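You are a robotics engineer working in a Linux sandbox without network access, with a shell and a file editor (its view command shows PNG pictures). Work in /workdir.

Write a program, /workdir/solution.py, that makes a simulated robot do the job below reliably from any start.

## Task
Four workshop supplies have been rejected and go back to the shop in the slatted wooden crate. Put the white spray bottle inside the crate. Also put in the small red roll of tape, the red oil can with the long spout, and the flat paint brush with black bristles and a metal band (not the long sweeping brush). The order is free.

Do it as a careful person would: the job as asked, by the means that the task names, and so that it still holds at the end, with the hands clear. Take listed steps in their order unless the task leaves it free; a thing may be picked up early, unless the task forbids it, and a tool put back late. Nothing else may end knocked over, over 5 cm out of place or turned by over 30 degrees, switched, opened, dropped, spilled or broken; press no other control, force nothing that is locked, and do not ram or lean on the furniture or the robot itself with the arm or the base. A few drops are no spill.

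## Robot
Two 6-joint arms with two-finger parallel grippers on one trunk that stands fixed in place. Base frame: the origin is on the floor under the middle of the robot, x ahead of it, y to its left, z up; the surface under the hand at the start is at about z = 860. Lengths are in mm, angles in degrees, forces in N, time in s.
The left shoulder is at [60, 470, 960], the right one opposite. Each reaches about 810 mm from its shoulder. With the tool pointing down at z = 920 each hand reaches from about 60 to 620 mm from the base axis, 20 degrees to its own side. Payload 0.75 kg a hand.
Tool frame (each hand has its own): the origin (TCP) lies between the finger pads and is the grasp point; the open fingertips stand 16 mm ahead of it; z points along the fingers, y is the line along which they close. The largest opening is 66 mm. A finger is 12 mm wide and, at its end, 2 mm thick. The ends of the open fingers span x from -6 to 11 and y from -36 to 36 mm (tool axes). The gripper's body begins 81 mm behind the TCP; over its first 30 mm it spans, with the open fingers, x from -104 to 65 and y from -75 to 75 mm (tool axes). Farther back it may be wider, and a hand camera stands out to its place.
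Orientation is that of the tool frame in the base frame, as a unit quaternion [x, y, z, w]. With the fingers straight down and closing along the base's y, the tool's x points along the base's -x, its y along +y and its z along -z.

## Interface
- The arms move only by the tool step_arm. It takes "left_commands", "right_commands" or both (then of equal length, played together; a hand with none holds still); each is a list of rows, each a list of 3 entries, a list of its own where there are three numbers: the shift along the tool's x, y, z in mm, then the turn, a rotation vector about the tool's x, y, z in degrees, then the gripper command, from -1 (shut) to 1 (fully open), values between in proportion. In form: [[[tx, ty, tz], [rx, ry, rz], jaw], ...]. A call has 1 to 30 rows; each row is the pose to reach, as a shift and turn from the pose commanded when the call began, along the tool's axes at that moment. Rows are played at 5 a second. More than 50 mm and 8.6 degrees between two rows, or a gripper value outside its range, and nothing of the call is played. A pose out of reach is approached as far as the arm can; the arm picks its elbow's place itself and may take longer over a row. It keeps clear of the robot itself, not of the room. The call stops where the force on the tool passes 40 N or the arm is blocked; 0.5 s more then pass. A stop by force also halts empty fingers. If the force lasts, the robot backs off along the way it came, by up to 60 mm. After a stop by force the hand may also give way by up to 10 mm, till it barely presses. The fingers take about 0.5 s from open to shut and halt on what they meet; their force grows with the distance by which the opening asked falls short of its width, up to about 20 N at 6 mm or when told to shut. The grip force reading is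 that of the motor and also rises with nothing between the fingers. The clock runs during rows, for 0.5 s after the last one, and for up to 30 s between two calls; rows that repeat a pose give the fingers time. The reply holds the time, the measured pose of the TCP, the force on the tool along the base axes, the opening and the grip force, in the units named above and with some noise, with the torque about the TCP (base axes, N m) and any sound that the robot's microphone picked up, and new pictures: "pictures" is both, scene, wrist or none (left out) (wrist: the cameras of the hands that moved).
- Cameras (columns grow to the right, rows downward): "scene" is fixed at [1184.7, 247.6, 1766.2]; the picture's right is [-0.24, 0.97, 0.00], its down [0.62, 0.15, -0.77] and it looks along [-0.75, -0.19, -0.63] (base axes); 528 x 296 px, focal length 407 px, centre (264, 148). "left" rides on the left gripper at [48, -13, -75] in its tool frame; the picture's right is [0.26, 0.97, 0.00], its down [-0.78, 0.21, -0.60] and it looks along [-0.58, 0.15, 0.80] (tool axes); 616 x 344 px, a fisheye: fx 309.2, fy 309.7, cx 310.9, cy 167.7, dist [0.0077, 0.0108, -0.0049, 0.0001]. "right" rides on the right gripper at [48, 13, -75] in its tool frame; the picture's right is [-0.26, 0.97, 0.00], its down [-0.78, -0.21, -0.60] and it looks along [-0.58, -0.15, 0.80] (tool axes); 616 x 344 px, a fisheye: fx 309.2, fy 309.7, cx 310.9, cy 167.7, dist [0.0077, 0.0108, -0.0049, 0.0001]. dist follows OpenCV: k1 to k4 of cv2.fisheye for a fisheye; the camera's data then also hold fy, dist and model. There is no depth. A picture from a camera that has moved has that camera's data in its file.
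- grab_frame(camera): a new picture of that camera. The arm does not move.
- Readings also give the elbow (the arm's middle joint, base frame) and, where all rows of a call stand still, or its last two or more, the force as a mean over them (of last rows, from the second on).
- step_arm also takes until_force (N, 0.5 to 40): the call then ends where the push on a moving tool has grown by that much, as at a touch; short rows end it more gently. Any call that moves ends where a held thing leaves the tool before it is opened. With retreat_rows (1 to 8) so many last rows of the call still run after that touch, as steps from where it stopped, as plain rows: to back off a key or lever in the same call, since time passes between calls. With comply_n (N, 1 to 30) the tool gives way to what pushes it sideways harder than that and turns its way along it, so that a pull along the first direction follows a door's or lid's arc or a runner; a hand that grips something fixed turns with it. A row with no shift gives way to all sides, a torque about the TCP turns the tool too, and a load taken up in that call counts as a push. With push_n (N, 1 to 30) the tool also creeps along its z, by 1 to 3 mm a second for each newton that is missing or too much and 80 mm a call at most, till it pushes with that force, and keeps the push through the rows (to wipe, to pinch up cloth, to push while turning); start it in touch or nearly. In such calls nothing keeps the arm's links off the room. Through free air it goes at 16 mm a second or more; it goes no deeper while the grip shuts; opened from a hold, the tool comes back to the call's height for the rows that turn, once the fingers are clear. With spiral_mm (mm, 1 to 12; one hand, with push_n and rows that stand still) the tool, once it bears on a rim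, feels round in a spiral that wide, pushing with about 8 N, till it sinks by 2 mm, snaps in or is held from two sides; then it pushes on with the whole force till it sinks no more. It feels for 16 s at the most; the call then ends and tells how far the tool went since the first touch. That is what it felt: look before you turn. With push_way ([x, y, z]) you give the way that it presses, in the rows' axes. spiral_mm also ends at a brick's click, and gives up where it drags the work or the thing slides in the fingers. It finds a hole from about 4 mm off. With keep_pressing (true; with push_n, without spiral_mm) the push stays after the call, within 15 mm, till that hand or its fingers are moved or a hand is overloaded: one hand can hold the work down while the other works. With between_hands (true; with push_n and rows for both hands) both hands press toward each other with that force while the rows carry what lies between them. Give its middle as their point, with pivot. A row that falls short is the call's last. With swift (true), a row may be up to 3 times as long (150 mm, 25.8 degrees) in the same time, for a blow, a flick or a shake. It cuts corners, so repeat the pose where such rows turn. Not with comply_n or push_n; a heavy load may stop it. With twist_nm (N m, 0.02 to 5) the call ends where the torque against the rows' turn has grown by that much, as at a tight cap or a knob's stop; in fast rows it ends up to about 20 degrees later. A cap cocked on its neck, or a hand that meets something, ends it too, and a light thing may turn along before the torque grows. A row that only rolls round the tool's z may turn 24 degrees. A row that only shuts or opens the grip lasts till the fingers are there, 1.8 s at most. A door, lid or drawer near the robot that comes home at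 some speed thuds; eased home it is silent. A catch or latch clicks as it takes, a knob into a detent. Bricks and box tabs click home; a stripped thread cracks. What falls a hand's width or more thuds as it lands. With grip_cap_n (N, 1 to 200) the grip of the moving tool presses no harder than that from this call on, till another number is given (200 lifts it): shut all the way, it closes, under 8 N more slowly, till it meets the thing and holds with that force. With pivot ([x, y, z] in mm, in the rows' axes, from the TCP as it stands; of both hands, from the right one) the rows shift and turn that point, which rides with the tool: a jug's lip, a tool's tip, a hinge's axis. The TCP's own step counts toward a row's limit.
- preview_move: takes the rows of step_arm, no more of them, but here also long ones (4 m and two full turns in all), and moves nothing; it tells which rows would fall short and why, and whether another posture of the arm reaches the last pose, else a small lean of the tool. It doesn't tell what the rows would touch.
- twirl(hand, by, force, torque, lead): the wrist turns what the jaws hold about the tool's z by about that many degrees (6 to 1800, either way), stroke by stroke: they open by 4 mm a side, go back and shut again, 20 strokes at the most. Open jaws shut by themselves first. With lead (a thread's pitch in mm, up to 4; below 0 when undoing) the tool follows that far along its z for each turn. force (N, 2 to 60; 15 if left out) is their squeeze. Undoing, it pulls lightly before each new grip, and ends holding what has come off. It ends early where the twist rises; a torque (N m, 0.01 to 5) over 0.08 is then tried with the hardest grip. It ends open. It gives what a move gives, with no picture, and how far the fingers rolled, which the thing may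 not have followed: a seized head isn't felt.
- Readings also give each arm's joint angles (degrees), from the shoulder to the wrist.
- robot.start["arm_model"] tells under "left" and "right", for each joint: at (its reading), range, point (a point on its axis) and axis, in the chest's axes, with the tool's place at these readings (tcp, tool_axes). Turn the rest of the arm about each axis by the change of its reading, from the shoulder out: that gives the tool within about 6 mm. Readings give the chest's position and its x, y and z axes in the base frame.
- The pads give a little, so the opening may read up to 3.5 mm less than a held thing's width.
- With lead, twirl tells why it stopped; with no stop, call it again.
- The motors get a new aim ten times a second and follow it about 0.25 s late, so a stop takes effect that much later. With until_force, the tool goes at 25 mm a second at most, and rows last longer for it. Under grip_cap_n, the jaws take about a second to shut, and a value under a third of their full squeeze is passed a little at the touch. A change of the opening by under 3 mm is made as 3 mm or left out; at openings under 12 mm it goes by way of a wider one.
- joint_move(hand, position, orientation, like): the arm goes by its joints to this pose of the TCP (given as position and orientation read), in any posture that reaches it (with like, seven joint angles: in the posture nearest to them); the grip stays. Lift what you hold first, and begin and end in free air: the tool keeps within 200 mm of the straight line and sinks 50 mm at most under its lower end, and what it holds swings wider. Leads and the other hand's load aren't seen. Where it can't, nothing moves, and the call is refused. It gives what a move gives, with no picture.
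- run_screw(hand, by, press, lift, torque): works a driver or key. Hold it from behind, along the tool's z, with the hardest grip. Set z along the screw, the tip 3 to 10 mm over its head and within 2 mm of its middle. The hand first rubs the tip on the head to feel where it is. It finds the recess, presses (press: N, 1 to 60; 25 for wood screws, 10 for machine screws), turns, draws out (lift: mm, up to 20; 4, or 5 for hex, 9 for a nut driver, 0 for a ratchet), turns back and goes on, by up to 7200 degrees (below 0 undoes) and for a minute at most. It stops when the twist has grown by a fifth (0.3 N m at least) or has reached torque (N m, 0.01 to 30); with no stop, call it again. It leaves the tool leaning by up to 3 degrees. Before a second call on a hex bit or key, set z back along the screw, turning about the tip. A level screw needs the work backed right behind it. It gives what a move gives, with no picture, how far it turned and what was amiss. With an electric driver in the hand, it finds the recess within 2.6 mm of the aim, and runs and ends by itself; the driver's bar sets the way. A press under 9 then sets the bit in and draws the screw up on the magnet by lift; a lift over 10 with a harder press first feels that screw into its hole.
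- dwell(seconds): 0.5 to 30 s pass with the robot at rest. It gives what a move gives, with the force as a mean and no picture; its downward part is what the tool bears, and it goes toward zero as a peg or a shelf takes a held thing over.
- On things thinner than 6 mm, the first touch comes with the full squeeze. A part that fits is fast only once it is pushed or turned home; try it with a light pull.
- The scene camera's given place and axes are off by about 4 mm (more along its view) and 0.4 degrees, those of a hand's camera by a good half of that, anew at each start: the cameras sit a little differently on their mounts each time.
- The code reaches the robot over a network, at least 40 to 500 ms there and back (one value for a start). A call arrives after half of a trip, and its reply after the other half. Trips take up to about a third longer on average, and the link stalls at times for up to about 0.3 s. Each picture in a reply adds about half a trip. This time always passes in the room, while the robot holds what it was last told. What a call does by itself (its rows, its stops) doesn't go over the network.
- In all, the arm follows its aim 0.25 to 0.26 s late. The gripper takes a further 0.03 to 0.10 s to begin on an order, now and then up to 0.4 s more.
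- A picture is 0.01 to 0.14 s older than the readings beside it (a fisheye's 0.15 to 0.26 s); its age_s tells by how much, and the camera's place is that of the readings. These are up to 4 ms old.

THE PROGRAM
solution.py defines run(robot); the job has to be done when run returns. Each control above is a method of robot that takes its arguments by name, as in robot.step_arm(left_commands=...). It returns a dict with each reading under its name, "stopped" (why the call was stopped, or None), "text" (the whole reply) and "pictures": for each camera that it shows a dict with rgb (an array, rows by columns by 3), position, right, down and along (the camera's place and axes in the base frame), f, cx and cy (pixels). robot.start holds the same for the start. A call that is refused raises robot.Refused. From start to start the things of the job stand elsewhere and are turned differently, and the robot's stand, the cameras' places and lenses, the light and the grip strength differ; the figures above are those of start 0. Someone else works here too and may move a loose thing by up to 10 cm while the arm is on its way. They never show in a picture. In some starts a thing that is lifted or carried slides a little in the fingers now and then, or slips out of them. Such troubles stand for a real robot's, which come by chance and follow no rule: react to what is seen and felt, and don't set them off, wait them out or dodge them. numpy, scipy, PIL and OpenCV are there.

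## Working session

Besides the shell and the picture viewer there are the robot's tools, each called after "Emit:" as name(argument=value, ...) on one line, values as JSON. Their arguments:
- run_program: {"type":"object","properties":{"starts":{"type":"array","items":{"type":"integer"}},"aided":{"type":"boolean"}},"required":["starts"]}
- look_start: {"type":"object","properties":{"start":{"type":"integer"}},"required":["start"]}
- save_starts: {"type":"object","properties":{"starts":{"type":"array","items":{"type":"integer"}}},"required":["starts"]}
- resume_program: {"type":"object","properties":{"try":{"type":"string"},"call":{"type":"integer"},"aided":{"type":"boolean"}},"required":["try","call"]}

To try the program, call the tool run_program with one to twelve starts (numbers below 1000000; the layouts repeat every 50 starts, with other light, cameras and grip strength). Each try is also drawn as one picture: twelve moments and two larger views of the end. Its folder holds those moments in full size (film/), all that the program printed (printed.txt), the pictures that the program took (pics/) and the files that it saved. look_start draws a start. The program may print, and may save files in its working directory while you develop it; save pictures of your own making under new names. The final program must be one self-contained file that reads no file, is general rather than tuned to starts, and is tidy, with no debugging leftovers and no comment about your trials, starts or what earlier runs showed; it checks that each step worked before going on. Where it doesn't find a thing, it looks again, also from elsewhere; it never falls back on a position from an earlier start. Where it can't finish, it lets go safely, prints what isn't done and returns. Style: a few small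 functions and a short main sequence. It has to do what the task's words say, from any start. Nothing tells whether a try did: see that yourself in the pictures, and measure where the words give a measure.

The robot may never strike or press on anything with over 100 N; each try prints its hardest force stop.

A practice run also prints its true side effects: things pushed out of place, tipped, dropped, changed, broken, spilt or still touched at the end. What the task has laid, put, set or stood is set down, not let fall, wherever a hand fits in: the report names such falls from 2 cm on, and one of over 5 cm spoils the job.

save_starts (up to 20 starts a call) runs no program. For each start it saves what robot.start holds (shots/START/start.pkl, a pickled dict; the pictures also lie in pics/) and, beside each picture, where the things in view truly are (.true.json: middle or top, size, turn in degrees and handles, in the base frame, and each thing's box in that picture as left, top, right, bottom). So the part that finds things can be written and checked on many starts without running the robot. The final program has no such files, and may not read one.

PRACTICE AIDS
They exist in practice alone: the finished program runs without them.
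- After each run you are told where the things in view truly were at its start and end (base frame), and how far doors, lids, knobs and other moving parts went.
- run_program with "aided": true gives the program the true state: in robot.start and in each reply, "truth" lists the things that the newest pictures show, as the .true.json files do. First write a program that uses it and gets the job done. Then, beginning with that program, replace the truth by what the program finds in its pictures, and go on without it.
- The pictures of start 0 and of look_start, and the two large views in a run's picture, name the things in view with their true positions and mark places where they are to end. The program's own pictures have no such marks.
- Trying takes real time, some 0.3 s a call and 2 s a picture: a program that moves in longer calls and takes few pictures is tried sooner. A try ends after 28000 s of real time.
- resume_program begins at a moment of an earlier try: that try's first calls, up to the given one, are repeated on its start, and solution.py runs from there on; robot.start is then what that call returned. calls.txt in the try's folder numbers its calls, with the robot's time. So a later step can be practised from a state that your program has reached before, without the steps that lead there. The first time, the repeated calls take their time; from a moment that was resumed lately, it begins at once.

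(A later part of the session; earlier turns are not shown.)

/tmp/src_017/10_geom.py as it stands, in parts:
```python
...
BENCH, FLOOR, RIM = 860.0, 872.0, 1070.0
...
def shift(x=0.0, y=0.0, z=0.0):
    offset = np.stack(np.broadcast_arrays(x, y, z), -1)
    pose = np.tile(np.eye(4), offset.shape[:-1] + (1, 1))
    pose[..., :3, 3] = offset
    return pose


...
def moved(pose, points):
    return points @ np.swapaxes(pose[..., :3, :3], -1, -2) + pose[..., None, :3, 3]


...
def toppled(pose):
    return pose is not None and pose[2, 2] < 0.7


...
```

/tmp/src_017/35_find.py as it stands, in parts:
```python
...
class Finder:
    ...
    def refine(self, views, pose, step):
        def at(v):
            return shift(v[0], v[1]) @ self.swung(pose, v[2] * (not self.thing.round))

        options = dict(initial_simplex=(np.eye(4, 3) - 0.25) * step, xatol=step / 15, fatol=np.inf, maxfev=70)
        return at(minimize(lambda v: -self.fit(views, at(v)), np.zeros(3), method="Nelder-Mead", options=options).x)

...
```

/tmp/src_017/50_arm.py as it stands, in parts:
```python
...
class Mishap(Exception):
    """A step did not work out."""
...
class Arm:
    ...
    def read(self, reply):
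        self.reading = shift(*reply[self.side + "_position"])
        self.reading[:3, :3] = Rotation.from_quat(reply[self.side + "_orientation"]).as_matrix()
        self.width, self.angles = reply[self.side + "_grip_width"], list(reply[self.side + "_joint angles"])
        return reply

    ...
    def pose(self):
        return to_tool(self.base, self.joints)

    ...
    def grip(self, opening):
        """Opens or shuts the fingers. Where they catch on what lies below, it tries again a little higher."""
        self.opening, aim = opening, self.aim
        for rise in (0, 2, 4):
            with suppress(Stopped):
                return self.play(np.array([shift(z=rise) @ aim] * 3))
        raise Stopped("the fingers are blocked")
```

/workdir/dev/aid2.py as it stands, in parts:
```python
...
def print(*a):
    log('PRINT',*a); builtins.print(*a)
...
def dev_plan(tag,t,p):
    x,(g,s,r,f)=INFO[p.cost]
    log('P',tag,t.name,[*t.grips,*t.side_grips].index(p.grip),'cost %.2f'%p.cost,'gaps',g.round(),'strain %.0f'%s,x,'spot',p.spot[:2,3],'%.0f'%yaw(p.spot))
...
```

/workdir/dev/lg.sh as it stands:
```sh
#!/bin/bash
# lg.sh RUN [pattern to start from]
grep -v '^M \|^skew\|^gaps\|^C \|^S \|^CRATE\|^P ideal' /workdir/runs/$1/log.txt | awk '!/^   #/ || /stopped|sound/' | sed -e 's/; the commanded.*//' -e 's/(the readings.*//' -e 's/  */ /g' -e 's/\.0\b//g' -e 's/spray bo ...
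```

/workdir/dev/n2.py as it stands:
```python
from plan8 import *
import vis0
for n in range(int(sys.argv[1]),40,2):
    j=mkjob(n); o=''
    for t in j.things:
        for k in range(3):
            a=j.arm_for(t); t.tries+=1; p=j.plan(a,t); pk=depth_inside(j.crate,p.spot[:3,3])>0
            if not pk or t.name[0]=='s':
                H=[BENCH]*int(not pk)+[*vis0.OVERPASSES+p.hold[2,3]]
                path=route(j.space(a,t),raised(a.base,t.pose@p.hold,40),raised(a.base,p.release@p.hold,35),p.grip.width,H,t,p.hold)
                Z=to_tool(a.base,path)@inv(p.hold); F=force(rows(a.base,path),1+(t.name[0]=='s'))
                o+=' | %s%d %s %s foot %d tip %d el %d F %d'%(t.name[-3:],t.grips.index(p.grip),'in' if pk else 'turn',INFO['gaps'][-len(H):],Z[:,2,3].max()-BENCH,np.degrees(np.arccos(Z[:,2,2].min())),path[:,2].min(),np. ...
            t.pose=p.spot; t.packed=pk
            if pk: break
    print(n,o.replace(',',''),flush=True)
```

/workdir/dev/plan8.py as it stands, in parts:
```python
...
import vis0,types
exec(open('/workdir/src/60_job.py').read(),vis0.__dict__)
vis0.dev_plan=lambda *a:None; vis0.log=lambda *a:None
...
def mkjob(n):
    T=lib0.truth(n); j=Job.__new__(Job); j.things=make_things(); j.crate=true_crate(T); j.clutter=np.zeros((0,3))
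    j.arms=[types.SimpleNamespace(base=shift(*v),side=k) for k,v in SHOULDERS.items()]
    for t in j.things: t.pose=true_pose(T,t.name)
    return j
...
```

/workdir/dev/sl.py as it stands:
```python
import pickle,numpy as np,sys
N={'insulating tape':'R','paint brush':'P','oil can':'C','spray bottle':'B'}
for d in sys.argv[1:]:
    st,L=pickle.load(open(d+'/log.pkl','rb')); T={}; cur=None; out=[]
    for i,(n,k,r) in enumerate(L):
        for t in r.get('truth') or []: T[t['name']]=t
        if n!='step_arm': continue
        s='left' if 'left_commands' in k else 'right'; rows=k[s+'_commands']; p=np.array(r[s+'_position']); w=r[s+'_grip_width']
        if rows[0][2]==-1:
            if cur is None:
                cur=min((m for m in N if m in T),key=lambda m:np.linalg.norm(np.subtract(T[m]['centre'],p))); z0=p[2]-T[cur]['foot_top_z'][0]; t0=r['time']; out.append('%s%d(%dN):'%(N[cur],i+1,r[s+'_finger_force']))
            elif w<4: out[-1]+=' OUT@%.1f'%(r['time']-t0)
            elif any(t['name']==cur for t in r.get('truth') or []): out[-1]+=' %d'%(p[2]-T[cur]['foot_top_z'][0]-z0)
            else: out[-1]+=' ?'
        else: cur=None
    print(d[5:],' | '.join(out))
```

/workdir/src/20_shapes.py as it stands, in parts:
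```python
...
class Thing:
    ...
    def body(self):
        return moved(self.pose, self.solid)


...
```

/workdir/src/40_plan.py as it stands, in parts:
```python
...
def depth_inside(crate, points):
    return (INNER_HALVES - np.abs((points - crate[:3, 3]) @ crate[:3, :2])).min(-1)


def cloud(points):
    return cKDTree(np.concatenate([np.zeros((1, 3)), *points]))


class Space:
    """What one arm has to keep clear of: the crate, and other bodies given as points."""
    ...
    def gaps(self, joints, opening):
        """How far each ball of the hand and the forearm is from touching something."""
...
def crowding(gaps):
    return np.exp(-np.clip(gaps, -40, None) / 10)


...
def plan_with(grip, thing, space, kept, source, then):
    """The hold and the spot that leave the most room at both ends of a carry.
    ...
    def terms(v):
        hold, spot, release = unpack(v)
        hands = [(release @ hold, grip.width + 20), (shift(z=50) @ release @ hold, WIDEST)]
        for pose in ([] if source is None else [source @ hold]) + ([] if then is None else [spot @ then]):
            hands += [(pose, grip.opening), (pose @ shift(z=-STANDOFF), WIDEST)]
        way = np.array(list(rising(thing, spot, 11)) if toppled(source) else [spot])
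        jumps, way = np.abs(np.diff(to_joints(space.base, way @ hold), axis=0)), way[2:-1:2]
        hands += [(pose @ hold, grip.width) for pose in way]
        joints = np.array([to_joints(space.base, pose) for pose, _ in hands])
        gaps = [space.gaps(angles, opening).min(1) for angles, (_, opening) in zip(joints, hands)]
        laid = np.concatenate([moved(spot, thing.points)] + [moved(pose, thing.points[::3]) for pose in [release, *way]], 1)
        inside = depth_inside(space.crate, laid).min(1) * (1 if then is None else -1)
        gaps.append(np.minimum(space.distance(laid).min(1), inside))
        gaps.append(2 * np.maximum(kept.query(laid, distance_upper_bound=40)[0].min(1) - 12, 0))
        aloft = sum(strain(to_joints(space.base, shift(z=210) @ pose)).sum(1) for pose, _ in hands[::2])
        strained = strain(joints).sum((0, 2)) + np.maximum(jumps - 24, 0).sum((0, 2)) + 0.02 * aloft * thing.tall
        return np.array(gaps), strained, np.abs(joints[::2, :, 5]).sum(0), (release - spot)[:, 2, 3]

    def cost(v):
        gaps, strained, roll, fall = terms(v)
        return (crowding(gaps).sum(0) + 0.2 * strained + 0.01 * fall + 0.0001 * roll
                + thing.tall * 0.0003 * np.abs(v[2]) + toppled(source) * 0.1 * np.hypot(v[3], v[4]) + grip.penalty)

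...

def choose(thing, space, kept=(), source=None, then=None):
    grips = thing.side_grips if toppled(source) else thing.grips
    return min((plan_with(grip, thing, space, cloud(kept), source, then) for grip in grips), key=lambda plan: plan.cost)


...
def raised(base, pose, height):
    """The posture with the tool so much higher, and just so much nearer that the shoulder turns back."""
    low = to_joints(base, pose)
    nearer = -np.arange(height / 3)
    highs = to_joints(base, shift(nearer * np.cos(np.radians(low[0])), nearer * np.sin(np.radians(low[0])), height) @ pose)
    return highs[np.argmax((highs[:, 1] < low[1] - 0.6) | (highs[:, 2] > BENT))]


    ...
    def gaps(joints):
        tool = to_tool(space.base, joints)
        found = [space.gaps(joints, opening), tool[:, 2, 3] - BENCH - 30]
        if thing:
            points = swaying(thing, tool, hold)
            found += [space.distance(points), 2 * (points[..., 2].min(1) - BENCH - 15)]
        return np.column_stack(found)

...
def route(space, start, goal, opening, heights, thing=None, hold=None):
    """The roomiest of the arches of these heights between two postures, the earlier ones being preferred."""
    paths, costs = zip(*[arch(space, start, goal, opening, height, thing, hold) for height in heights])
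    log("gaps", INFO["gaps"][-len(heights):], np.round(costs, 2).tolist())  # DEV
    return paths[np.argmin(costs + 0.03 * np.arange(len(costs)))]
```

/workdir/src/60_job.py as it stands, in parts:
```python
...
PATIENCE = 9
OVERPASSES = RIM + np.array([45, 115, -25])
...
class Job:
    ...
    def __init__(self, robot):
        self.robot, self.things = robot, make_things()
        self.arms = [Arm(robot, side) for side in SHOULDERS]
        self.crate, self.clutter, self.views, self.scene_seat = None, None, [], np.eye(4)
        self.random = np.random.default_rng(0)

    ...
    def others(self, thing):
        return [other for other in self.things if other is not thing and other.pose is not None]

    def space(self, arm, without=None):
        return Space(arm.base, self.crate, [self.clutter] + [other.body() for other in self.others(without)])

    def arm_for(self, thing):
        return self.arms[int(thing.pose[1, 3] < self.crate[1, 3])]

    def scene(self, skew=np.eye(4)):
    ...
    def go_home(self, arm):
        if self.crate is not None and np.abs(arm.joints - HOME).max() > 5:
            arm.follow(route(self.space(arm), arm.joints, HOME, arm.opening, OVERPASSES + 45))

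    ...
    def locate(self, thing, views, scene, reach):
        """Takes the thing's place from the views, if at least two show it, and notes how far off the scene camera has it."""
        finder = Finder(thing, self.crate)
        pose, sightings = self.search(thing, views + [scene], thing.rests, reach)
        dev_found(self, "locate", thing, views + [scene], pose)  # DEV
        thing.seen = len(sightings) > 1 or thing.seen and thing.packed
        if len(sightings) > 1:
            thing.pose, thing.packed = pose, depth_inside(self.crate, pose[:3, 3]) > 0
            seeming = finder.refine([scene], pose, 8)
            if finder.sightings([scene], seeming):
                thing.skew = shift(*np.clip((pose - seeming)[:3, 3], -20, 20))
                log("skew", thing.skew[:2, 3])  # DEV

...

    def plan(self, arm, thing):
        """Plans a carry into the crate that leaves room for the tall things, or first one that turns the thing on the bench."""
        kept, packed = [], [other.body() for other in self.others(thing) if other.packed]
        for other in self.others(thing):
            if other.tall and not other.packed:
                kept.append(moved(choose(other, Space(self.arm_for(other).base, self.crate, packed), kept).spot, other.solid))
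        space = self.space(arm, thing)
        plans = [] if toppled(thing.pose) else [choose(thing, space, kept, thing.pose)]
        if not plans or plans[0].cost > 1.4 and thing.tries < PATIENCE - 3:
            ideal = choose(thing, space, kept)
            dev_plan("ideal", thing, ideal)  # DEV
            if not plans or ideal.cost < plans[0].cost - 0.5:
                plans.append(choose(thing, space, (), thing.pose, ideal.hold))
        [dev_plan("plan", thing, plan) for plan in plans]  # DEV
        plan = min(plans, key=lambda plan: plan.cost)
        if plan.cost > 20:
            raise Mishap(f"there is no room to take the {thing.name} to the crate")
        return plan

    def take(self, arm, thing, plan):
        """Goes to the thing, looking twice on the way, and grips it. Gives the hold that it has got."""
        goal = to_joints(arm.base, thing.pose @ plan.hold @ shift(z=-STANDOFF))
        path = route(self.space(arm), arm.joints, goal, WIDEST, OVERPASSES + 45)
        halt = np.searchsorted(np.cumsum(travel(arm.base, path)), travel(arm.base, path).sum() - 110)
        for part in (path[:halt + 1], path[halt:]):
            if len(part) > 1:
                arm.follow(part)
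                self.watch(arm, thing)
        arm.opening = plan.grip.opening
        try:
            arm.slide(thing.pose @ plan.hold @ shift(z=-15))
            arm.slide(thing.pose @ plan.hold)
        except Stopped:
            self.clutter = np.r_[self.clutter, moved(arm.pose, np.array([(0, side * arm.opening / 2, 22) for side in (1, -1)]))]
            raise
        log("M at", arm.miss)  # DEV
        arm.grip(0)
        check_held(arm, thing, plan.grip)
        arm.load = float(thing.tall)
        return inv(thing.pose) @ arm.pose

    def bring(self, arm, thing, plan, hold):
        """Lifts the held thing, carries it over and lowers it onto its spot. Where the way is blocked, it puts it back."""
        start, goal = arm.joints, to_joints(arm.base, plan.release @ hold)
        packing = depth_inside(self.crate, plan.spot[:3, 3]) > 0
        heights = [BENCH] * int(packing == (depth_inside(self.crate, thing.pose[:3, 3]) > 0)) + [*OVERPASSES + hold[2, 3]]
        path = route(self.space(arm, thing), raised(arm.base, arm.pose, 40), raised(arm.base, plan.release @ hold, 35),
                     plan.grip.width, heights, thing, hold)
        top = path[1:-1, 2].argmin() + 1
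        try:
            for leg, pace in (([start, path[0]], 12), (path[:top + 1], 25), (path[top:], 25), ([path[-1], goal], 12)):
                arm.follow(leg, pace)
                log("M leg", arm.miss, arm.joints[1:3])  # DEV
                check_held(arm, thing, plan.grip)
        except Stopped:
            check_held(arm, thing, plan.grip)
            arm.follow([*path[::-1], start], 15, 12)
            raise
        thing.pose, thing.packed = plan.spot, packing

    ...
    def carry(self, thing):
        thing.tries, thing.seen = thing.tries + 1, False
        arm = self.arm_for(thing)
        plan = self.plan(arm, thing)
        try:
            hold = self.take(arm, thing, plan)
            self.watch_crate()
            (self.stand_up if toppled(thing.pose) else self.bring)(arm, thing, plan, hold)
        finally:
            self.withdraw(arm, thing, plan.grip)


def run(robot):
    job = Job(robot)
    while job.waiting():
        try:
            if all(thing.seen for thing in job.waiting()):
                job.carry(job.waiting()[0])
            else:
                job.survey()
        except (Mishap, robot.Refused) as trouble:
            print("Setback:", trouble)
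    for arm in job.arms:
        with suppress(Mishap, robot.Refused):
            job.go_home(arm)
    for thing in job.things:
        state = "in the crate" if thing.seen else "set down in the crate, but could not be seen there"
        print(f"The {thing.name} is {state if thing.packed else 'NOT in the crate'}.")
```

```bash
cd /workdir && python - <<'E'
p='src/40_plan.py'; s=open(p).read()
s=s.replace("""        laid = np.concatenate([moved(spot, thing.points)] + [moved(pose, thing.points[::3]) for pose in [release, *way]], 1)
""","""        passed = [release, shift(z=55) @ release, shift(z=110) @ release, *way]
        laid = np.concatenate([moved(spot, thing.points)] + [moved(pose, thing.points[i % 3::3]) for i, pose in enumerate(passed)], 1)
""")
open(p,'w').write(s)
E
cd dev; (OMP_NUM_THREADS=1 timeout 570 python n2.py 0 > /tmp/a.txt 2>&1 & OMP_NUM_THREADS=1 timeout 570 python n2.py 1 > /tmp/b.txt 2>&1; wait); cat /tmp/a.txt /tmp/b.txt | sort -n
```

```text
0  | tle1 in [21 21 21] foot 310 tip 6 el 31 F 21
1  | tle1 in [42 42 42] foot 311 tip 2 el 52 F 22
2  | can0 turn [40 40 40 40] foot 106 tip 0 el 58 F 19 | tle1 in [35 35 35] foot 321 tip 3 el 36 F 12
3  | tle1 in [38 38 38] foot 314 tip 9 el 31 F 34
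4  | tle0 in [25 25 25] foot 301 tip 4 el 46 F 21
5  | tle1 in [36 36 36] foot 320 tip 3 el 32 F 29
6  | tle1 in [35 35 35] foot 317 tip 2 el 38 F 21
7  | tle0 in [29 29 29] foot 322 tip 2 el 50 F 20
8  | tle1 in [11 12 5] foot 314 tip 8 el 43 F 19
9  | tle1 in [38 38 38] foot 315 tip 3 el 46 F 26
10  | tle0 in [8 8 10] foot 321 tip 9 el 47 F 25
11  | tle1 in [44 44 44] foot 327 tip 1 el 36 F 20
12  | can0 turn [18 25 25 25] foot 255 tip 4 el 42 F 17 | tle0 in [17 17 17] foot 314 tip 5 el 29 F 22
13  | can2 turn [31 31 31 31] foot 68 tip 2 el 69 F 15 | tle1 in [34 34 34] foot 316 tip 3 el 31 F 26
14  | can0 turn [40 40 40 40] foot 113 tip 2 el 51 F 21 | tle0 in [45 45 45] foot 315 tip 1 el 35 F 19
15  | ape0 turn [28 28 28 28] foot 71 tip 4 el 107 F 11 | tle0 in [31 31 31] foot 312 tip 6 el 31 F 22
16  | tle1 in [33 33 -23] foot 310 tip 9 el 29 F 26
17  | can0 turn [32 32 32 32] foot 65 tip 2 el 73 F 15 | tle1 in [35 35 35] foot 311 tip 2 el 45 F 21
18  | tle1 in [35 35 35] foot 310 tip 8 el 39 F 22
19  | can2 turn [40 40 40 40] foot 65 tip 2 el 72 F 14 | tle1 in [35 35 35] foot 317 tip 3 el 43 F 23
20  | tle1 in [48 48 48] foot 321 tip 3 el 48 F 22
21  | tle0 in [33 33 33] foot 312 tip 5 el 32 F 19
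22  | can2 turn [40 40 40 40] foot 162 tip 5 el 36 F 27 | tle0 in [42 42 42] foot 327 tip 2 el 32 F 19
23  | can0 turn [29 29 29 29] foot 103 tip 2 el 62 F 17 | tle1 in [41 41 41] foot 330 tip 5 el 35 F 27
24  | tle1 in [45 45 45] foot 316 tip 1 el 50 F 21
25  | ush0 turn [26 26 26 26] foot 81 tip 2 el 107 F 11 | can2 turn [40 40 40 40] foot 128 tip 7 el 51 F 8 | tle1 in [35 35 35] foot 313 tip 2 el 51 F 22
26  | can2 turn [40 40 40 40] foot 66 tip 0 el 62 F 15 | tle1 in [50 50 50] foot 320 tip 2 el 43 F 19
27  | tle1 in [30 30 30] foot 315 tip 4 el 44 F 22
28  | tle0 in [38 38 38] foot 313 tip 4 el 47 F 20
29  | ape0 turn [28 28 28 28] foot 76 tip 6 el 113 F 9 | can2 turn [40 40 40 40] foot 67 tip 1 el 72 F 15 | tle1 in [42 42 42] foot 311 tip 4 el 43 F 21
30  | tle1 in [30 30 30] foot 326 tip 2 el 34 F 21
```

```bash
cd /workdir && python - <<'E'
p='src/40_plan.py'; s=open(p).read()
s=s.replace('''def choose(thing, space, kept=(), source=None, then=None):
    grips = thing.side_grips if toppled(source) else thing.grips
    return min((plan_with(grip, thing, space, cloud(kept), source, then) for grip in grips), key=lambda plan: plan.cost)
''','''def options(thing, space, kept=(), source=None, then=None):
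    """A plan for each way to grip the thing, the best first."""
    grips = thing.side_grips if toppled(source) else thing.grips
    return sorted((plan_with(grip, thing, space, cloud(kept), source, then) for grip in grips), key=lambda plan: plan.cost)
''')
s=s.replace('''    """The roomiest of the arches of these heights between two postures, the earlier ones being preferred."""''','''    """The roomiest of the arches of these heights between two postures, the earlier ones preferred, and how cramped it is."""''')
s=s.replace("    return paths[np.argmin(costs + 0.03 * np.arange(len(costs)))]","    return paths[np.argmin(costs + 0.03 * np.arange(len(costs)))], min(costs)")
open(p,'w').write(s)
p='src/35_find.py'; s=open(p).read()
s=s.replace("        options = dict(initial","        limits = dict(initial").replace("options=options","options=limits")
open(p,'w').write(s)

p='src/60_job.py'; s=open(p).read()
s=s.replace("OVERPASSES + 45))","OVERPASSES + 45)[0])").replace("path = route(self.space(arm), arm.joints, goal","path, _ = route(self.space(arm), arm.joints, goal")
s=s.replace('''    def arm_for(self, thing):
        return self.arms[int(thing.pose[1, 3] < self.crate[1, 3])]
''','''    def inside(self, pose):
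        return pose is not None and depth_inside(self.crate, pose[:3, 3]) > 0

    def arms_for(self, thing):
        return self.arms if self.inside(thing.pose) else [self.arms[int(thing.pose[1, 3] < self.crate[1, 3])]]
''')
s=s.replace("thing.pose, thing.packed = pose, depth_inside(self.crate, pose[:3, 3]) > 0","thing.pose, thing.packed = pose, thing.packed and self.inside(pose)")
a=s.index("    def plan(self"); b=s.index("    def take(self")
s=s[:a]+'''    def way(self, arm, thing, plan, hold):
        """The path of a carry between its two lifts, and how cramped it is. It stays low unless it has to cross the rim."""
        heights = [BENCH] * int(self.inside(plan.spot) == self.inside(thing.pose)) + [*OVERPASSES + hold[2, 3]]
        start, goal = raised(arm.base, thing.pose @ hold, 40), raised(arm.base, plan.release @ hold, 35)
        return route(self.space(arm, thing), start, goal, plan.grip.width, heights, thing, hold)

    def plan(self, arm, thing):
        """Plans a carry into the crate that leaves room for the tall things, or first one that turns or stands the thing up."""
        kept, packed = [], [other.body() for other in self.others(thing) if other.packed]
        for other in self.others(thing):
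            if other.tall and not other.packed:
                room = Space(self.arms_for(other)[0].base, self.crate, packed)
                kept.append(moved(options(other, room, kept)[0].spot, other.solid))
        space = self.space(arm, thing)
        plans = [] if toppled(thing.pose) else options(thing, space, kept, thing.pose)
        if not plans or plans[0].cost > 1.4 and thing.tries < PATIENCE - 3:
            ideal = options(thing, space, kept)[0]
            dev_plan("ideal", thing, ideal)  # DEV
            if not plans or ideal.cost < plans[0].cost - 0.5:
                plans += options(thing, space, (), thing.pose, ideal.hold)
        least = min(plan.cost for plan in plans)
        plans = [plan for plan in plans if plan.cost < least + 0.6]
        [dev_plan("option", thing, plan) for plan in plans]  # DEV
        if toppled(thing.pose) or len(plans) == 1:
            return min(plans, key=lambda plan: plan.cost)
        return min(plans, key=lambda plan: plan.cost + self.way(arm, thing, plan, plan.hold)[1])

'''+s[b:]
a=s.index("        packing = depth"); b=s.index("        top = path[1:-1")
s=s[:a]+"        path, _ = self.way(arm, thing, plan, hold)\n"+s[b:]
s=s.replace("thing.pose, thing.packed = plan.spot, packing","thing.pose, thing.packed = plan.spot, self.inside(plan.spot)")
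s=s.replace('''        arm = self.arm_for(thing)
        plan = self.plan(arm, thing)
''','''        arm, plan = min(((arm, self.plan(arm, thing)) for arm in self.arms_for(thing)), key=lambda pair: pair[1].cost)
        dev_plan("plan", thing, plan)  # DEV
        if plan.cost > 20:
            raise Mishap(f"there is no room to take the {thing.name} to its place")
''')
s=s.replace('''        state = "in the crate" if thing.seen else "set down in the crate, but could not be seen there"
        print(f"The {thing.name} is {state if thing.packed else 'NOT in the crate'}.")
''','''        print(f"The {thing.name} {job.state(thing)}.")
''')
s=s.replace('''

def run(robot):''','''
    def state(self, thing):
        if thing.packed:
            return "is in the crate" if thing.seen else "was set down in the crate, but could NOT be seen there"
        return "fell into the crate and is NOT set down" if self.inside(thing.pose) else "is NOT known to be in the crate"


def run(robot):''')
open(p,'w').write(s)
E
sed -i 's/\^P ideal/^P ideal\\|^P option/' dev/lg.sh; sed -i 's/j.arm_for(t)/j.arms_for(t)[0]/g' dev/n2.py dev/l3.py; dev/mk.sh; sed -n '/def take/,/def stand_up/p' src/60_job.py | tail -22
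```

```text
        arm.grip(0)
        check_held(arm, thing, plan.grip)
        arm.load = float(thing.tall)
        return inv(thing.pose) @ arm.pose

    def bring(self, arm, thing, plan, hold):
        """Lifts the held thing, carries it over and lowers it onto its spot. Where the way is blocked, it puts it back."""
        start, goal = arm.joints, to_joints(arm.base, plan.release @ hold)
        path, _ = self.way(arm, thing, plan, hold)
        top = path[1:-1, 2].argmin() + 1
        try:
            for leg, pace in (([start, path[0]], 12), (path[:top + 1], 25), (path[top:], 25), ([path[-1], goal], 12)):
                arm.follow(leg, pace)
                log("M leg", arm.miss, arm.joints[1:3])  # DEV
                check_held(arm, thing, plan.grip)
        except Stopped:
            check_held(arm, thing, plan.grip)
            arm.follow([*path[::-1], start], 15, 12)
            raise
        thing.pose, thing.packed = plan.spot, self.inside(plan.spot)

    def stand_up(self, arm, thing, plan, hold):
```

Emit:
run_program(starts=[35,13,12,4], aided=true)

```text
start 35: the program ran to its end; ended at 575 s after 278 calls; force stops 1, the hardest at 40 N; side effects: none; picture: runs/019_start35/film.png
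truly, at the start (base frame, mm): spray bottle middle [427.0, -250.0, 995.0], turned 48.0 degrees; wooden crate middle [477.0, -11.0, 965.0], turned -1.0 degrees; insulating tape middle [413.0, -395.0, 869.0], turned 123.0 degrees; oil can middle [462.0, 252.0, 953.0], turned 16.0 degrees; paint brush middle [352.0, 442.0, 868.0], turned -173.0 degrees; spray bottle trigger middle [403.0, -277.0, 1085.0], turned to -0.0 degrees (shut 0.0, open 20.0); hex bolt middle [532.0, -438.0, 888.0], turned -163.0 degrees; hex bolt middle [552.0, -373.0, 866.0], turned -109.0 degrees; hex bolt middle [553.0, -321.0, 866.0], turned 83.0 degrees; hex nut middle [588.0, -432.0, 864.0], turned 180.0 degrees; pine test block middle [585.0, 600.0, 879.0], turned -177.0 degrees; 9/16 inch spanner middle [615.0, 395.0, 864.0], turned -172.0 degrees; hex nut middle [601.0, -344.0, 864.0], turned -134.0 degrees; hex bolt middle [552.0, -254.0, 866.0], turned -143.0 degrees; hex nut middle [618.0, -369.0, 864.0], turned -157.0 degrees; safety goggles middle [370.0, 840.0, 897.0], turned -80.0 degrees
truly, at the end (base frame, mm): spray bottle middle [571.0, -82.0, 1007.0], turned 25.0 degrees; wooden crate middle [477.0, -11.0, 965.0], turned -1.0 degrees; insulating tape middle [400.0, -80.0, 881.0], turned 75.0 degrees; oil can middle [550.0, 32.0, 965.0], turned -176.0 degrees; paint brush middle [416.0, 13.0, 880.0], turned 142.0 degrees; hex bolt middle [532.0, -438.0, 888.0], turned -163.0 degrees; hex bolt middle [552.0, -373.0, 866.0], turned -109.0 degrees
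truly, parts that move: spray bottle trigger turns from 0 (shut) to 20 (open) degrees: -0 at the start, -0 to -0 on the way, -0 at the end; hanger wheel turns from 0 (shut) to 360 (open) degrees: 0 at the start, 0 to 0 on the way, 0 at the end
Setback: the roll of tape has been moved
The paint brush is in the crate.
The roll of tape is in the crate.
The oil can is in the crate.
The spray bottle is in the crate.

start 13: the program ran to its end; ended at 816 s after 381 calls; force stops 1, the hardest at 40 N; side effects: none; picture: runs/019_start13/film.png
truly, at the start (base frame, mm): spray bottle middle [337.0, -270.0, 995.0], turned -139.0 degrees; wooden crate middle [520.0, 10.0, 965.0], turned -180.0 degrees; insulating tape middle [472.0, -477.0, 869.0], turned -172.0 degrees; oil can middle [455.0, 239.0, 953.0], turned -19.0 degrees; paint brush middle [344.0, 473.0, 868.0], turned -71.0 degrees; spray bottle trigger middle [364.0, -246.0, 1085.0], turned to -0.0 degrees (shut 0.0, open 20.0); hex bolt middle [532.0, -388.0, 888.0], turned -163.0 degrees; hex bolt middle [552.0, -323.0, 866.0], turned -109.0 degrees; hex nut middle [588.0, -382.0, 864.0], turned 180.0 degrees; 9/16 inch spanner middle [615.0, 445.0, 864.0], turned -172.0 degrees; hex bolt middle [553.0, -271.0, 866.0], turned 83.0 degrees; pine test block middle [585.0, 650.0, 879.0], turned -177.0 degrees
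truly, at the end (base frame, mm): spray bottle middle [601.0, -75.0, 1007.0], turned -151.0 degrees; wooden crate middle [520.0, 10.0, 965.0], turned -180.0 degrees; insulating tape middle [400.0, -38.0, 881.0], turned -111.0 degrees; oil can middle [601.0, 7.0, 965.0], turned 146.0 degrees; paint brush middle [463.0, 20.0, 880.0], turned -51.0 degrees; hex bolt middle [532.0, -388.0, 888.0], turned -163.0 degrees; hex bolt middle [552.0, -323.0, 866.0], turned -109.0 degrees; hex nut middle [588.0, -382.0, 864.0], turned 180.0 degrees
truly, parts that move: spray bottle trigger turns from 0 (shut) to 20 (open) degrees: -0 at the start, -0 to -0 on the way, -0 at the end; hanger wheel turns from 0 (shut) to 360 (open) degrees: 0 at the start, 0 to 0 on the way, 0 at the end
Setback: stopped in row 4 (left hand): the force on the tool passed its limit at 40 N (the readings are from after the stop); the commanded pose is now the measured one
Setback: the oil can is not in the fingers
The paint brush is in the crate.
The roll of tape is in the crate.
The oil can is in the crate.
The spray bottle is in the crate.

start 12: the program ran to its end; ended at 672 s after 281 calls; force stops 0; side effects: none; picture: runs/019_start12/film.png
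truly, at the start (base frame, mm): spray bottle middle [438.0, -326.0, 995.0], turned -114.0 degrees; wooden crate middle [513.0, 34.0, 965.0], turned -4.0 degrees; insulating tape middle [325.0, -362.0, 869.0], turned 110.0 degrees; oil can middle [438.0, 257.0, 953.0], turned -4.0 degrees; paint brush middle [331.0, 445.0, 868.0], turned 103.0 degrees; spray bottle trigger middle [453.0, -292.0, 1085.0], turned to -0.0 degrees (shut 0.0, open 20.0); hex bolt middle [532.0, -388.0, 888.0], turned -163.0 degrees; hex nut middle [588.0, -382.0, 864.0], turned 180.0 degrees; 9/16 inch spanner middle [615.0, 445.0, 864.0], turned -172.0 degrees; pine test block middle [585.0, 650.0, 879.0], turned -177.0 degrees
truly, at the end (base frame, mm): spray bottle middle [611.0, -27.0, 1007.0], turned -58.0 degrees; wooden crate middle [513.0, 34.0, 965.0], turned -4.0 degrees; insulating tape middle [392.0, 2.0, 881.0], turned -163.0 degrees; oil can middle [579.0, 77.0, 965.0], turned 177.0 degrees; paint brush middle [460.0, 42.0, 880.0], turned -43.0 degrees; hex bolt middle [532.0, -388.0, 888.0], turned -163.0 degrees; hex nut middle [588.0, -382.0, 864.0], turned 180.0 degrees
truly, parts that move: spray bottle trigger turns from 0 (shut) to 20 (open) degrees: -0 at the start, -0 to -0 on the way, -0 at the end; hanger wheel turns from 0 (shut) to 360 (open) degrees: 0 at the start, 0 to 0 on the way, 0 at the end
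Setback: the oil can is not in the fingers
The paint brush is in the crate.
The roll of tape is in the crate.
The oil can is in the crate.
The spray bottle is in the crate.

start 4: the program ran to its end; ended at 602 s after 311 calls; force stops 0; side effects: none; picture: runs/019_start4/film.png
truly, at the start (base frame, mm): spray bottle middle [402.0, -330.0, 995.0], turned -132.0 degrees; wooden crate middle [470.0, -90.0, 965.0], turned -180.0 degrees; insulating tape middle [318.0, -456.0, 869.0], turned 44.0 degrees; oil can middle [328.0, 156.0, 953.0], turned 174.0 degrees; paint brush middle [342.0, 361.0, 868.0], turned -126.0 degrees; spray bottle trigger middle [426.0, -303.0, 1085.0], turned to -0.0 degrees (shut 0.0, open 20.0); hex bolt middle [482.0, -488.0, 888.0], turned -163.0 degrees; hex bolt middle [502.0, -423.0, 866.0], turned -109.0 degrees; hex bolt middle [503.0, -371.0, 866.0], turned 83.0 degrees; pine test block middle [535.0, 550.0, 879.0], turned -177.0 degrees; hex nut middle [538.0, -482.0, 864.0], turned 180.0 degrees; hex bolt middle [502.0, -304.0, 866.0], turned -143.0 degrees; hex nut middle [551.0, -394.0, 864.0], turned -134.0 degrees; hex nut middle [568.0, -419.0, 864.0], turned -157.0 degrees; 9/16 inch spanner middle [565.0, 345.0, 864.0], turned -172.0 degrees; safety goggles middle [320.0, 790.0, 897.0], turned -80.0 degrees
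truly, at the end (base frame, mm): spray bottle middle [339.0, -91.0, 1007.0], turned -66.0 degrees; wooden crate middle [470.0, -89.0, 965.0], turned 180.0 degrees; insulating tape middle [555.0, -149.0, 881.0], turned 44.0 degrees; oil can middle [459.0, -18.0, 965.0], turned 154.0 degrees; paint brush middle [408.0, -77.0, 880.0], turned -52.0 degrees; hex bolt middle [482.0, -488.0, 888.0], turned -163.0 degrees; hex bolt middle [502.0, -423.0, 866.0], turned -109.0 degrees; pine test block middle [535.0, 550.0, 879.0], turned -177.0 degrees; hex bolt middle [503.0, -371.0, 866.0], turned 83.0 degrees; hex nut middle [538.0, -482.0, 864.0], turned 180.0 degrees; hex bolt middle [502.0, -304.0, 866.0], turned -143.0 degrees; hex nut middle [551.0, -394.0, 864.0], turned -134.0 degrees; safety goggles middle [320.0, 790.0, 897.0], turned -80.0 degrees; spray bottle trigger middle [324.0, -57.0, 1097.0], turned to -0.0 degrees (shut 0.0, open 20.0); hex nut middle [568.0, -419.0, 864.0], turned -157.0 degrees; 9/16 inch spanner middle [565.0, 345.0, 864.0], turned -172.0 degrees
truly, parts that move: spray bottle trigger turns from 0 (shut) to 20 (open) degrees: -0 at the start, -0 to -0 on the way, -0 at the end; hanger wheel turns from 0 (shut) to 360 (open) degrees: 0 at the start, 0 to 0 on the way, 0 at the end
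Setback: the roll of tape has been moved
The paint brush is in the crate.
The roll of tape is in the crate.
The oil can is in the crate.
The spray bottle is in the crate.
```

```bash
cd /workdir; python dev/sl.py runs/019* | cut -c1-400; for r in 35 13; do echo == $r; grep -B7 -A3 'passed its limit' runs/019_start$r/log.txt | grep -v PRINT | sed -e 's/; the commanded.*//' -e 's/(the readings.*//' -e 's/  */ /g' -e 's/\.0\b//g; s/step_arm //' | cut -c1-170 | head -14; done; dev/lg.sh 019_start13 | awk '/^P plan C/{f=1} f' | cut -c1-170 | head -50
```

```text
019_start12 P83(32N): 0 0 10 24 14 | R118(33N): 0 6 25 5 4 | C154(32N): OUT@6.0 | C186(33N): 0 5 0 0 | C222(33N): 2 5 3 0 -1 | B257(32N): 2 13 15 13 12
019_start13 P83(20N): 0 4 16 16 15 | R118(21N): 0 5 12 2 1 | C183(20N): 1 1 -3 -1 | C219(21N): 51 | C251(21N): 2 6 6 3 2 | B286(21N): 0 0 1 8 7 5
019_start35 P83(0N): 0 2 15 38 25 26 | R147(33N): 0 2 8 2 1 | C183(33N): 1 1 -5 -5 -5 | C217(33N): 2 4 1 -12 -10 -13 | B253(32N): 0 16 24 26 24 22
019_start4 P84(26N): 0 4 10 26 22 | R146(27N): 0 5 8 5 4 | C181(27N): 0 4 14 6 9 7 | B287(27N): -1 -2 -2 0 6
== 35
 #77 left 6 t 147.4 p [374.8 446.3 920.3] f [1.3 0.2 4. ] w 66.1 0.1 
 #79 grab_frame {'camera': 'left'}
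 #80 grab_frame {'camera': 'scene'}
F watch paint brush [354.1 457.7 860. ] -175 err [3.1 6.4] -3 d [-2.5 -2.1] seen 2 rel 0.90 0.82/28 0.65/66
 #81 left 4 t 150.9 p [388.1 449.9 888.7] f [ 3.2 -1.6 6.3] w 47.9 0.1 
 #82 left 3 t 152.2 p [389.7 450.3 878.2] f [-6.3 2.7 28.1] w 48.3 1.9 
M at [-1.3 0.3 5.5]
 #83 left 3 t 153.1 p [390.4 452.1 878.7] f [0.1 1.8 2.8] w 41.3 0 stopped in row 1 (left hand): the force on the tool passed its limit at 40 N 
 #84 left 3 t 154.4 p [390.8 450. 878.6] f [-11.5 2.7 5.9] w 22 32.5 
 #85 grab_frame {'camera': 'scene'}
C [0. 0. 0.] [0.75, 0.75]
== 13
 #147 grab_frame {'camera': 'scene'}
F watch oil can [484.3 228.6 860. ] -17 err [-0.9 -2.2] 1 d [-2.6 -0.8] seen 2 rel 0.95 0.90/67 0.76/68
 #148 left 6 t 324.3 p [ 496.5 229.8 1015.9] f [-18.1 9.2 -4.7] w 65.7 0.2 
 #150 grab_frame {'camera': 'left'}
 #151 grab_frame {'camera': 'scene'}
F watch oil can [481.9 229.3 860. ] -20 err [-3.3 -1.5] -1 d [-5.1 -0.2] seen 2 rel 0.93 0.94/53 0.66/68
 #152 left 4 t 328.5 p [492.4 228. 996.3] f [24.5 -8.4 12.4] w 65.7 0 
 #153 left 4 t 330.1 p [491.2 226.6 993.8] f [-14.8 6.3 -7.5] w 65.7 0.1 stopped in row 4 (left hand): the force on the tool passed its limit at 40 N 
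 #154 left 3 t 331.5 p [491.3 226.5 994. ] f [-12.1 6.5 -5.4] w 65.7 0.1 
 #155 left 5 t 333.2 p [ 485.8 229.4 1039. ] f [ 2.3 0.4 -8.3] w 65.7 0.1 
 #156 left 3 t 334.5 p [ 485.6 229.4 1040.2] f [ 2.2 0.7 -7.3] w 65.7 0.1 
--
 #166 grab_frame {'camera': 'left'}
 #167 left 10 t 357.2 p [ 440.3 555.8 1200.8] f [-18.2 -5.5 -17.4] w 65.7 0 
P plan C 0 cost 2.27 gaps [56. 68. -5. 19. 94. 94. 48. inf] strain 2 [ 0.7 13.6 30. 0.5 1. 0.8 0. 0. ] spot [464.2 289.2] 138
F watch C [484.3 228.6 860. ] -17 err [-0.9 -2.2] 1 d [-2.6 -0.8] seen 2 rel 0.95 0.90/67 0.76/68
F watch C [481.9 229.3 860. ] -20 err [-3.3 -1.5] -1 d [-5.1 -0.2] seen 2 rel 0.93 0.94/53 0.66/68
 #153 step_arm left 4 t 330.1 p [491.2 226.6 993.8] f [-14.8 6.3 -7.5] w 65.7 0.1 stopped in row 4 (left hand): the force on the tool passed its limit at 40 N 
F locate C [485.2 227.7 860. ] -19 err [-0. -3.1] 0 d [-1.8 -1.7] seen 5 0.88/88 0.87/86 0.86/83 0.78/68 0.82/31
PRINT Setback: stopped in row 4 (left hand): the force on the tool passed its limit at 40 N 
P plan C 2 cost 1.25 gaps [38. 64. 17. 29. 50. 55. 63. inf] strain 4 [ 0.9 -20. 0. -1. 1. 0.2 0. 0. ] spot [385.4 287.5] 37
F watch C [484.4 228.7 860. ] -20 err [-0.8 -2.1] -1 d [-0.8 1. ] seen 2 rel 0.98 0.95/51 0.83/68
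F watch C [484.5 229.8 860. ] -21 err [-0.7 -1. ] -2 d [-0.7 2.1] seen 2 rel 0.93 0.87/42 0.80/68
T C [456, 238, 995] -18 1 [901, 1089]
T C [356, 308, 1163] 15 1 [1068, 1258]
T C [357, 270, 988] 37 0 [895, 1082]
T C [358, 270, 953] 37 0 [859, 1047]
F locate C [384.9 286.9 860. ] 36 err [ 0.1 -1.5] -1 d [-0.5 -0.6] seen 5 0.87/81 0.83/82 0.80/85 0.85/79 0.85/46
P plan C 1 cost 1.47 gaps [27. 32. 44. 59. 27. 0.] strain 1 [ 0.9 44.9 12.6 0.4 0.1 -0.2 0. 0. ] spot [582.2 21.3] 142
F watch C [386. 285.7 860. ] 34 err [ 1.1 -2.7] -3 d [ 1.1 -1.2] seen 1 rel 0.94 0.87/9 0.86/83
F watch C [382.3 285.5 860. ] 32 err [-2.6 -2.8] -5 d [-2.6 -1.3] seen 2 rel 0.94 0.81/40 0.67/83
T C [360, 268, 953] 37 0 [860, 1046]
 #221 step_arm left 5 t 498.4 p [ 386.8 288.2 1021.5] f [0.3 1.1 0.6] w 8.7 21.1 stopped in row 5 (left hand): the held thing left the tool
T C [364, 266, 956] 48 3 [858, 1053]
T C [362, 262, 953] 48 0 [860, 1046]
F locate C [385.6 281.7 860. ] 48 err [ 1.3 -1.6] -0 d [ 0.7 -5.2] seen 4 0.87/82 0.87/80 0.89/75 0.74/87 -
PRINT Setback: the C is not in the fingers
P plan C 1 cost 1.46 gaps [27. 31. 47. 61. 25. 0.] strain 1 [ 1. 44.9 10.9 0.4 0.1 -0.2 0. 0. ] spot [578.8 23.5] 146
F watch C [386. 281.8 860. ] 45 err [ 1.7 -1.5] -3 d [0.4 0.1] seen 1 rel 0.97 0.84/6 0.82/86
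F watch C [384.6 280.7 860. ] 46 err [ 0.3 -2.5] -2 d [-1. -0.9] seen 2 rel 0.98 0.79/36 0.68/86
T C [365, 260, 953] 48 0 [860, 1046]
T C [364, 260, 994] 48 1 [900, 1088]
T C [432, 155, 1270] 99 2 [1175, 1365]
T C [427, 126, 1297] 123 3 [1200, 1394]
T C [597, 11, 994] 147 2 [898, 1089]
T C [599, 7, 969] 146 1 [874, 1063]
T C [601, 7, 965] 146 0 [872, 1058]
F locate C [584.2 20.8 872. ] 145 err [ 1.8 -3.1] -1 d [ 5.4 -2.6] seen 4 0.90/72 0.91/70 0.70/70 0.66/68 0.56/8
P plan B 2 cost 0.98 gaps [29. 79. 95. 95. 21. inf] strain 1 [ 1. 59.1 0. 0.5 -0.9 0.2 0. 0. ] spot [600.9 -75.5] -151
F watch B [ 340. -273. 860.] -136 err [-0.1 -1. ] 3 d [-0.1 -0. ] seen 1 rel 0.94 0.46/2 0.68/83
F watch B [ 340.2 -273.1 860. ] -135 err [ 0.1 -1.1] 3 d [ 0.1 -0.2] seen 1 rel 0.90 0.22/22 0.67/83
T B [337, -272, 1034] -139 0 [898, 1169]
T B [379, -187, 1272] -138 1 [1137, 1408]
T B [336, -148, 1302] -131 5 [1163, 1441]
T B [550, -63, 1075] -153 2 [938, 1212]
T B [590, -83, 1029] -152 1 [893, 1165]
T B [601, -74, 1007] -151 0 [872, 1142]
F locate B [598.4 -75.2 872. ] -152 err [-4.6 0.2] -1 d [-2.5 0.4] seen 1 0.68/57 0.35/52 0.32/46 0.29/41 0.36/8
F locate B [609.2 -83.2 872. ] -149 err [ 6.4 -7.2] 2 d [ 8.3 -7.7] seen 5 0.68/103 0.66/105 0.66/103 0.63/74 0.70/18 0.17/57
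F locate C [583.1 23.8 872. ] 147 err [0.7 0.5] 0 d [-1.1 3. ] seen 9 0.83/89 0.76/89 0.86/73 0.84/72 0.66/86 0.65/85
F locate P [467.2 21.4 872. ] -51 err [-0.5 1.1] 0 d [ 0.7 -0.7] seen 6 0.76/68 0.80/40 0.82/38 0.68/42 0.58/45 0.53/49
F locate R [404.1 -39.7 872. ] -3 err [-0.7 -1.8] 108 d [-0.9 -2.5] seen 3 0.89/32 0.86/32 0.81/33 0.13/25 0.53/2 -
PRINT The P is in the crate.
PRINT The R is in the crate.
```

```bash
cd /workdir && grep '^P \|^gaps' runs/019_start13/log.txt | sed -e 's/  */ /g' -e 's/\.0\b//g' | awk '/oil can/{f=1} f' | cut -c1-150 | head -32; grep -h cpu runs/019*/log.txt | grep -v CRATE
```

```text
P ideal oil can 1 cost 1.44 gaps [28. 32. 26. 0.] strain 1 [ 0.2 45. 4.6 0.4 0.1 -0.2 0. 0. ] spot [580.5 23.5] 154
P option oil can 2 cost 1.88 gaps [40. 65. 19. 32. 62. 56. 65. inf] strain 7 [ 0.3 -20. 0. -1. 1. 0.2 0. 0. ] spot [387.9 288.7] 36
P option oil can 0 cost 2.27 gaps [56. 68. -5. 19. 94. 94. 48. inf] strain 2 [ 0.7 13.6 30. 0.5 1. 0.8 0. 0. ] spot [464.2 289.2] 138
gaps [30, 30, 30, 30] [0.86, 0.86, 0.86, 0.86]
gaps [17, 17, 17, 17] [0.18, 0.2, 0.21, 0.19]
P plan oil can 0 cost 2.27 gaps [56. 68. -5. 19. 94. 94. 48. inf] strain 2 [ 0.7 13.6 30. 0.5 1. 0.8 0. 0. ] spot [464.2 289.2] 138
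gaps [19, 19, 19] [0.27, 0.26, 0.25]
gaps [21, 21, 21] [0.13, 0.13, 0.13]
P ideal oil can 1 cost 1.44 gaps [28. 32. 26. 0.] strain 1 [ 0.2 45. 4.6 0.4 0.1 -0.2 0. 0. ] spot [580.5 23.5] 154
P option oil can 2 cost 1.25 gaps [38. 64. 17. 29. 50. 55. 63. inf] strain 4 [ 0.9 -20. 0. -1. 1. 0.2 0. 0. ] spot [385.4 287.5] 37
P plan oil can 2 cost 1.25 gaps [38. 64. 17. 29. 50. 55. 63. inf] strain 4 [ 0.9 -20. 0. -1. 1. 0.2 0. 0. ] spot [385.4 287.5] 37
gaps [26, 27, 28] [0.43, 0.43, 0.42]
gaps [-11, -9, -11, -10] [3.41, 2.96, 3.3, 3.1]
gaps [35, 35, 35] [0.03, 0.03, 0.03]
P ideal oil can 1 cost 1.44 gaps [28. 32. 26. 0.] strain 1 [ 0.2 45. 4.6 0.4 0.1 -0.2 0. 0. ] spot [580.5 23.5] 154
P option oil can 1 cost 1.47 gaps [27. 32. 44. 59. 27. 0.] strain 1 [ 0.9 44.9 12.6 0.4 0.1 -0.2 0. 0. ] spot [582.2 21.3] 142
P option oil can 2 cost 1.81 gaps [19. 51. 58. 51. 23. 0.] strain 2 [ 0.4 45. 0. 0.3 0.2 -0.2 0. 0. ] spot [566.2 35. ] 158
gaps [26, 26, 26] [0.1, 0.11, 0.1]
gaps [29, 29, 29] [0.09, 0.09, 0.08]
P plan oil can 1 cost 1.47 gaps [27. 32. 44. 59. 27. 0.] strain 1 [ 0.9 44.9 12.6 0.4 0.1 -0.2 0. 0. ] spot [582.2 21.3] 142
gaps [17, 17, 17] [0.18, 0.18, 0.18]
gaps [27, 27, 27] [0.11, 0.12, 0.1]
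gaps [39, 39, 39] [0.02, 0.02, 0.02]
P ideal oil can 1 cost 1.44 gaps [28. 32. 26. 0.] strain 1 [ 0.2 45. 4.6 0.4 0.1 -0.2 0. 0. ] spot [580.5 23.5] 154
P option oil can 1 cost 1.46 gaps [27. 31. 47. 61. 25. 0.] strain 1 [ 1. 44.9 10.9 0.4 0.1 -0.2 0. 0. ] spot [578.8 23.5] 146
P option oil can 2 cost 1.76 gaps [19. 51. 69. 63. 22. 0.] strain 2 [ 0.9 45. 0. 0.3 0.2 -0.2 0. 0. ] spot [565.8 34.4] 158
gaps [26, 26, 26] [0.1, 0.12, 0.1]
gaps [28, 28, 28] [0.08, 0.09, 0.08]
P plan oil can 1 cost 1.46 gaps [27. 31. 47. 61. 25. 0.] strain 1 [ 1. 44.9 10.9 0.4 0.1 -0.2 0. 0. ] spot [578.8 23.5] 146
gaps [18, 18, 18] [0.17, 0.17, 0.17]
gaps [27, 27, 27] [0.1, 0.12, 0.09]
gaps [22, 22, 22] [0.14, 0.14, 0.14]
cpu 175
cpu 230
cpu 151
cpu 166
```

```bash
cd /workdir && python - <<'E'
p='src/40_plan.py'; s=open(p).read()
s=s.replace("return (crowding(gaps).sum(0) + 0.2 * strained +","return (crowding(gaps).sum(0) + 0.2 * np.maximum(3 - gaps[:-1], 0).sum(0) + 0.2 * strained +")
open(p,'w').write(s)
p='src/60_job.py'; s=open(p).read()
s=s.replace("self.crate, self.clutter, self.views, self.scene_seat = None, None, [], np.eye(4)","self.crate, self.clutter, self.felt, self.views, self.scene_seat = None, None, [], [], np.eye(4)")
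s=s.replace("[self.clutter] + [other.body()","[self.clutter, *self.felt] + [other.body()")
s=s.replace("self.clutter = np.r_[self.clutter, moved(arm.pose, np.array([(0, side * arm.opening / 2, 22) for side in (1, -1)]))]","self.felt.append(moved(arm.pose, np.array([(0, side * arm.opening / 2, 22) for side in (1, -1)])))")
s=s.replace("        arm.load = float(thing.tall)\n","        arm.load, self.felt = float(thing.tall), []\n")
s=s.replace("if plan.cost > 20:","if plan.cost > 25:")
open(p,'w').write(s)
E
sed -i 's/j.clutter=np.zeros((0,3))/j.clutter=np.zeros((0,3)); j.felt=[]/' dev/plan8.py; dev/mk.sh; cp -r src /tmp/src_020
```

```text
(no output)
```

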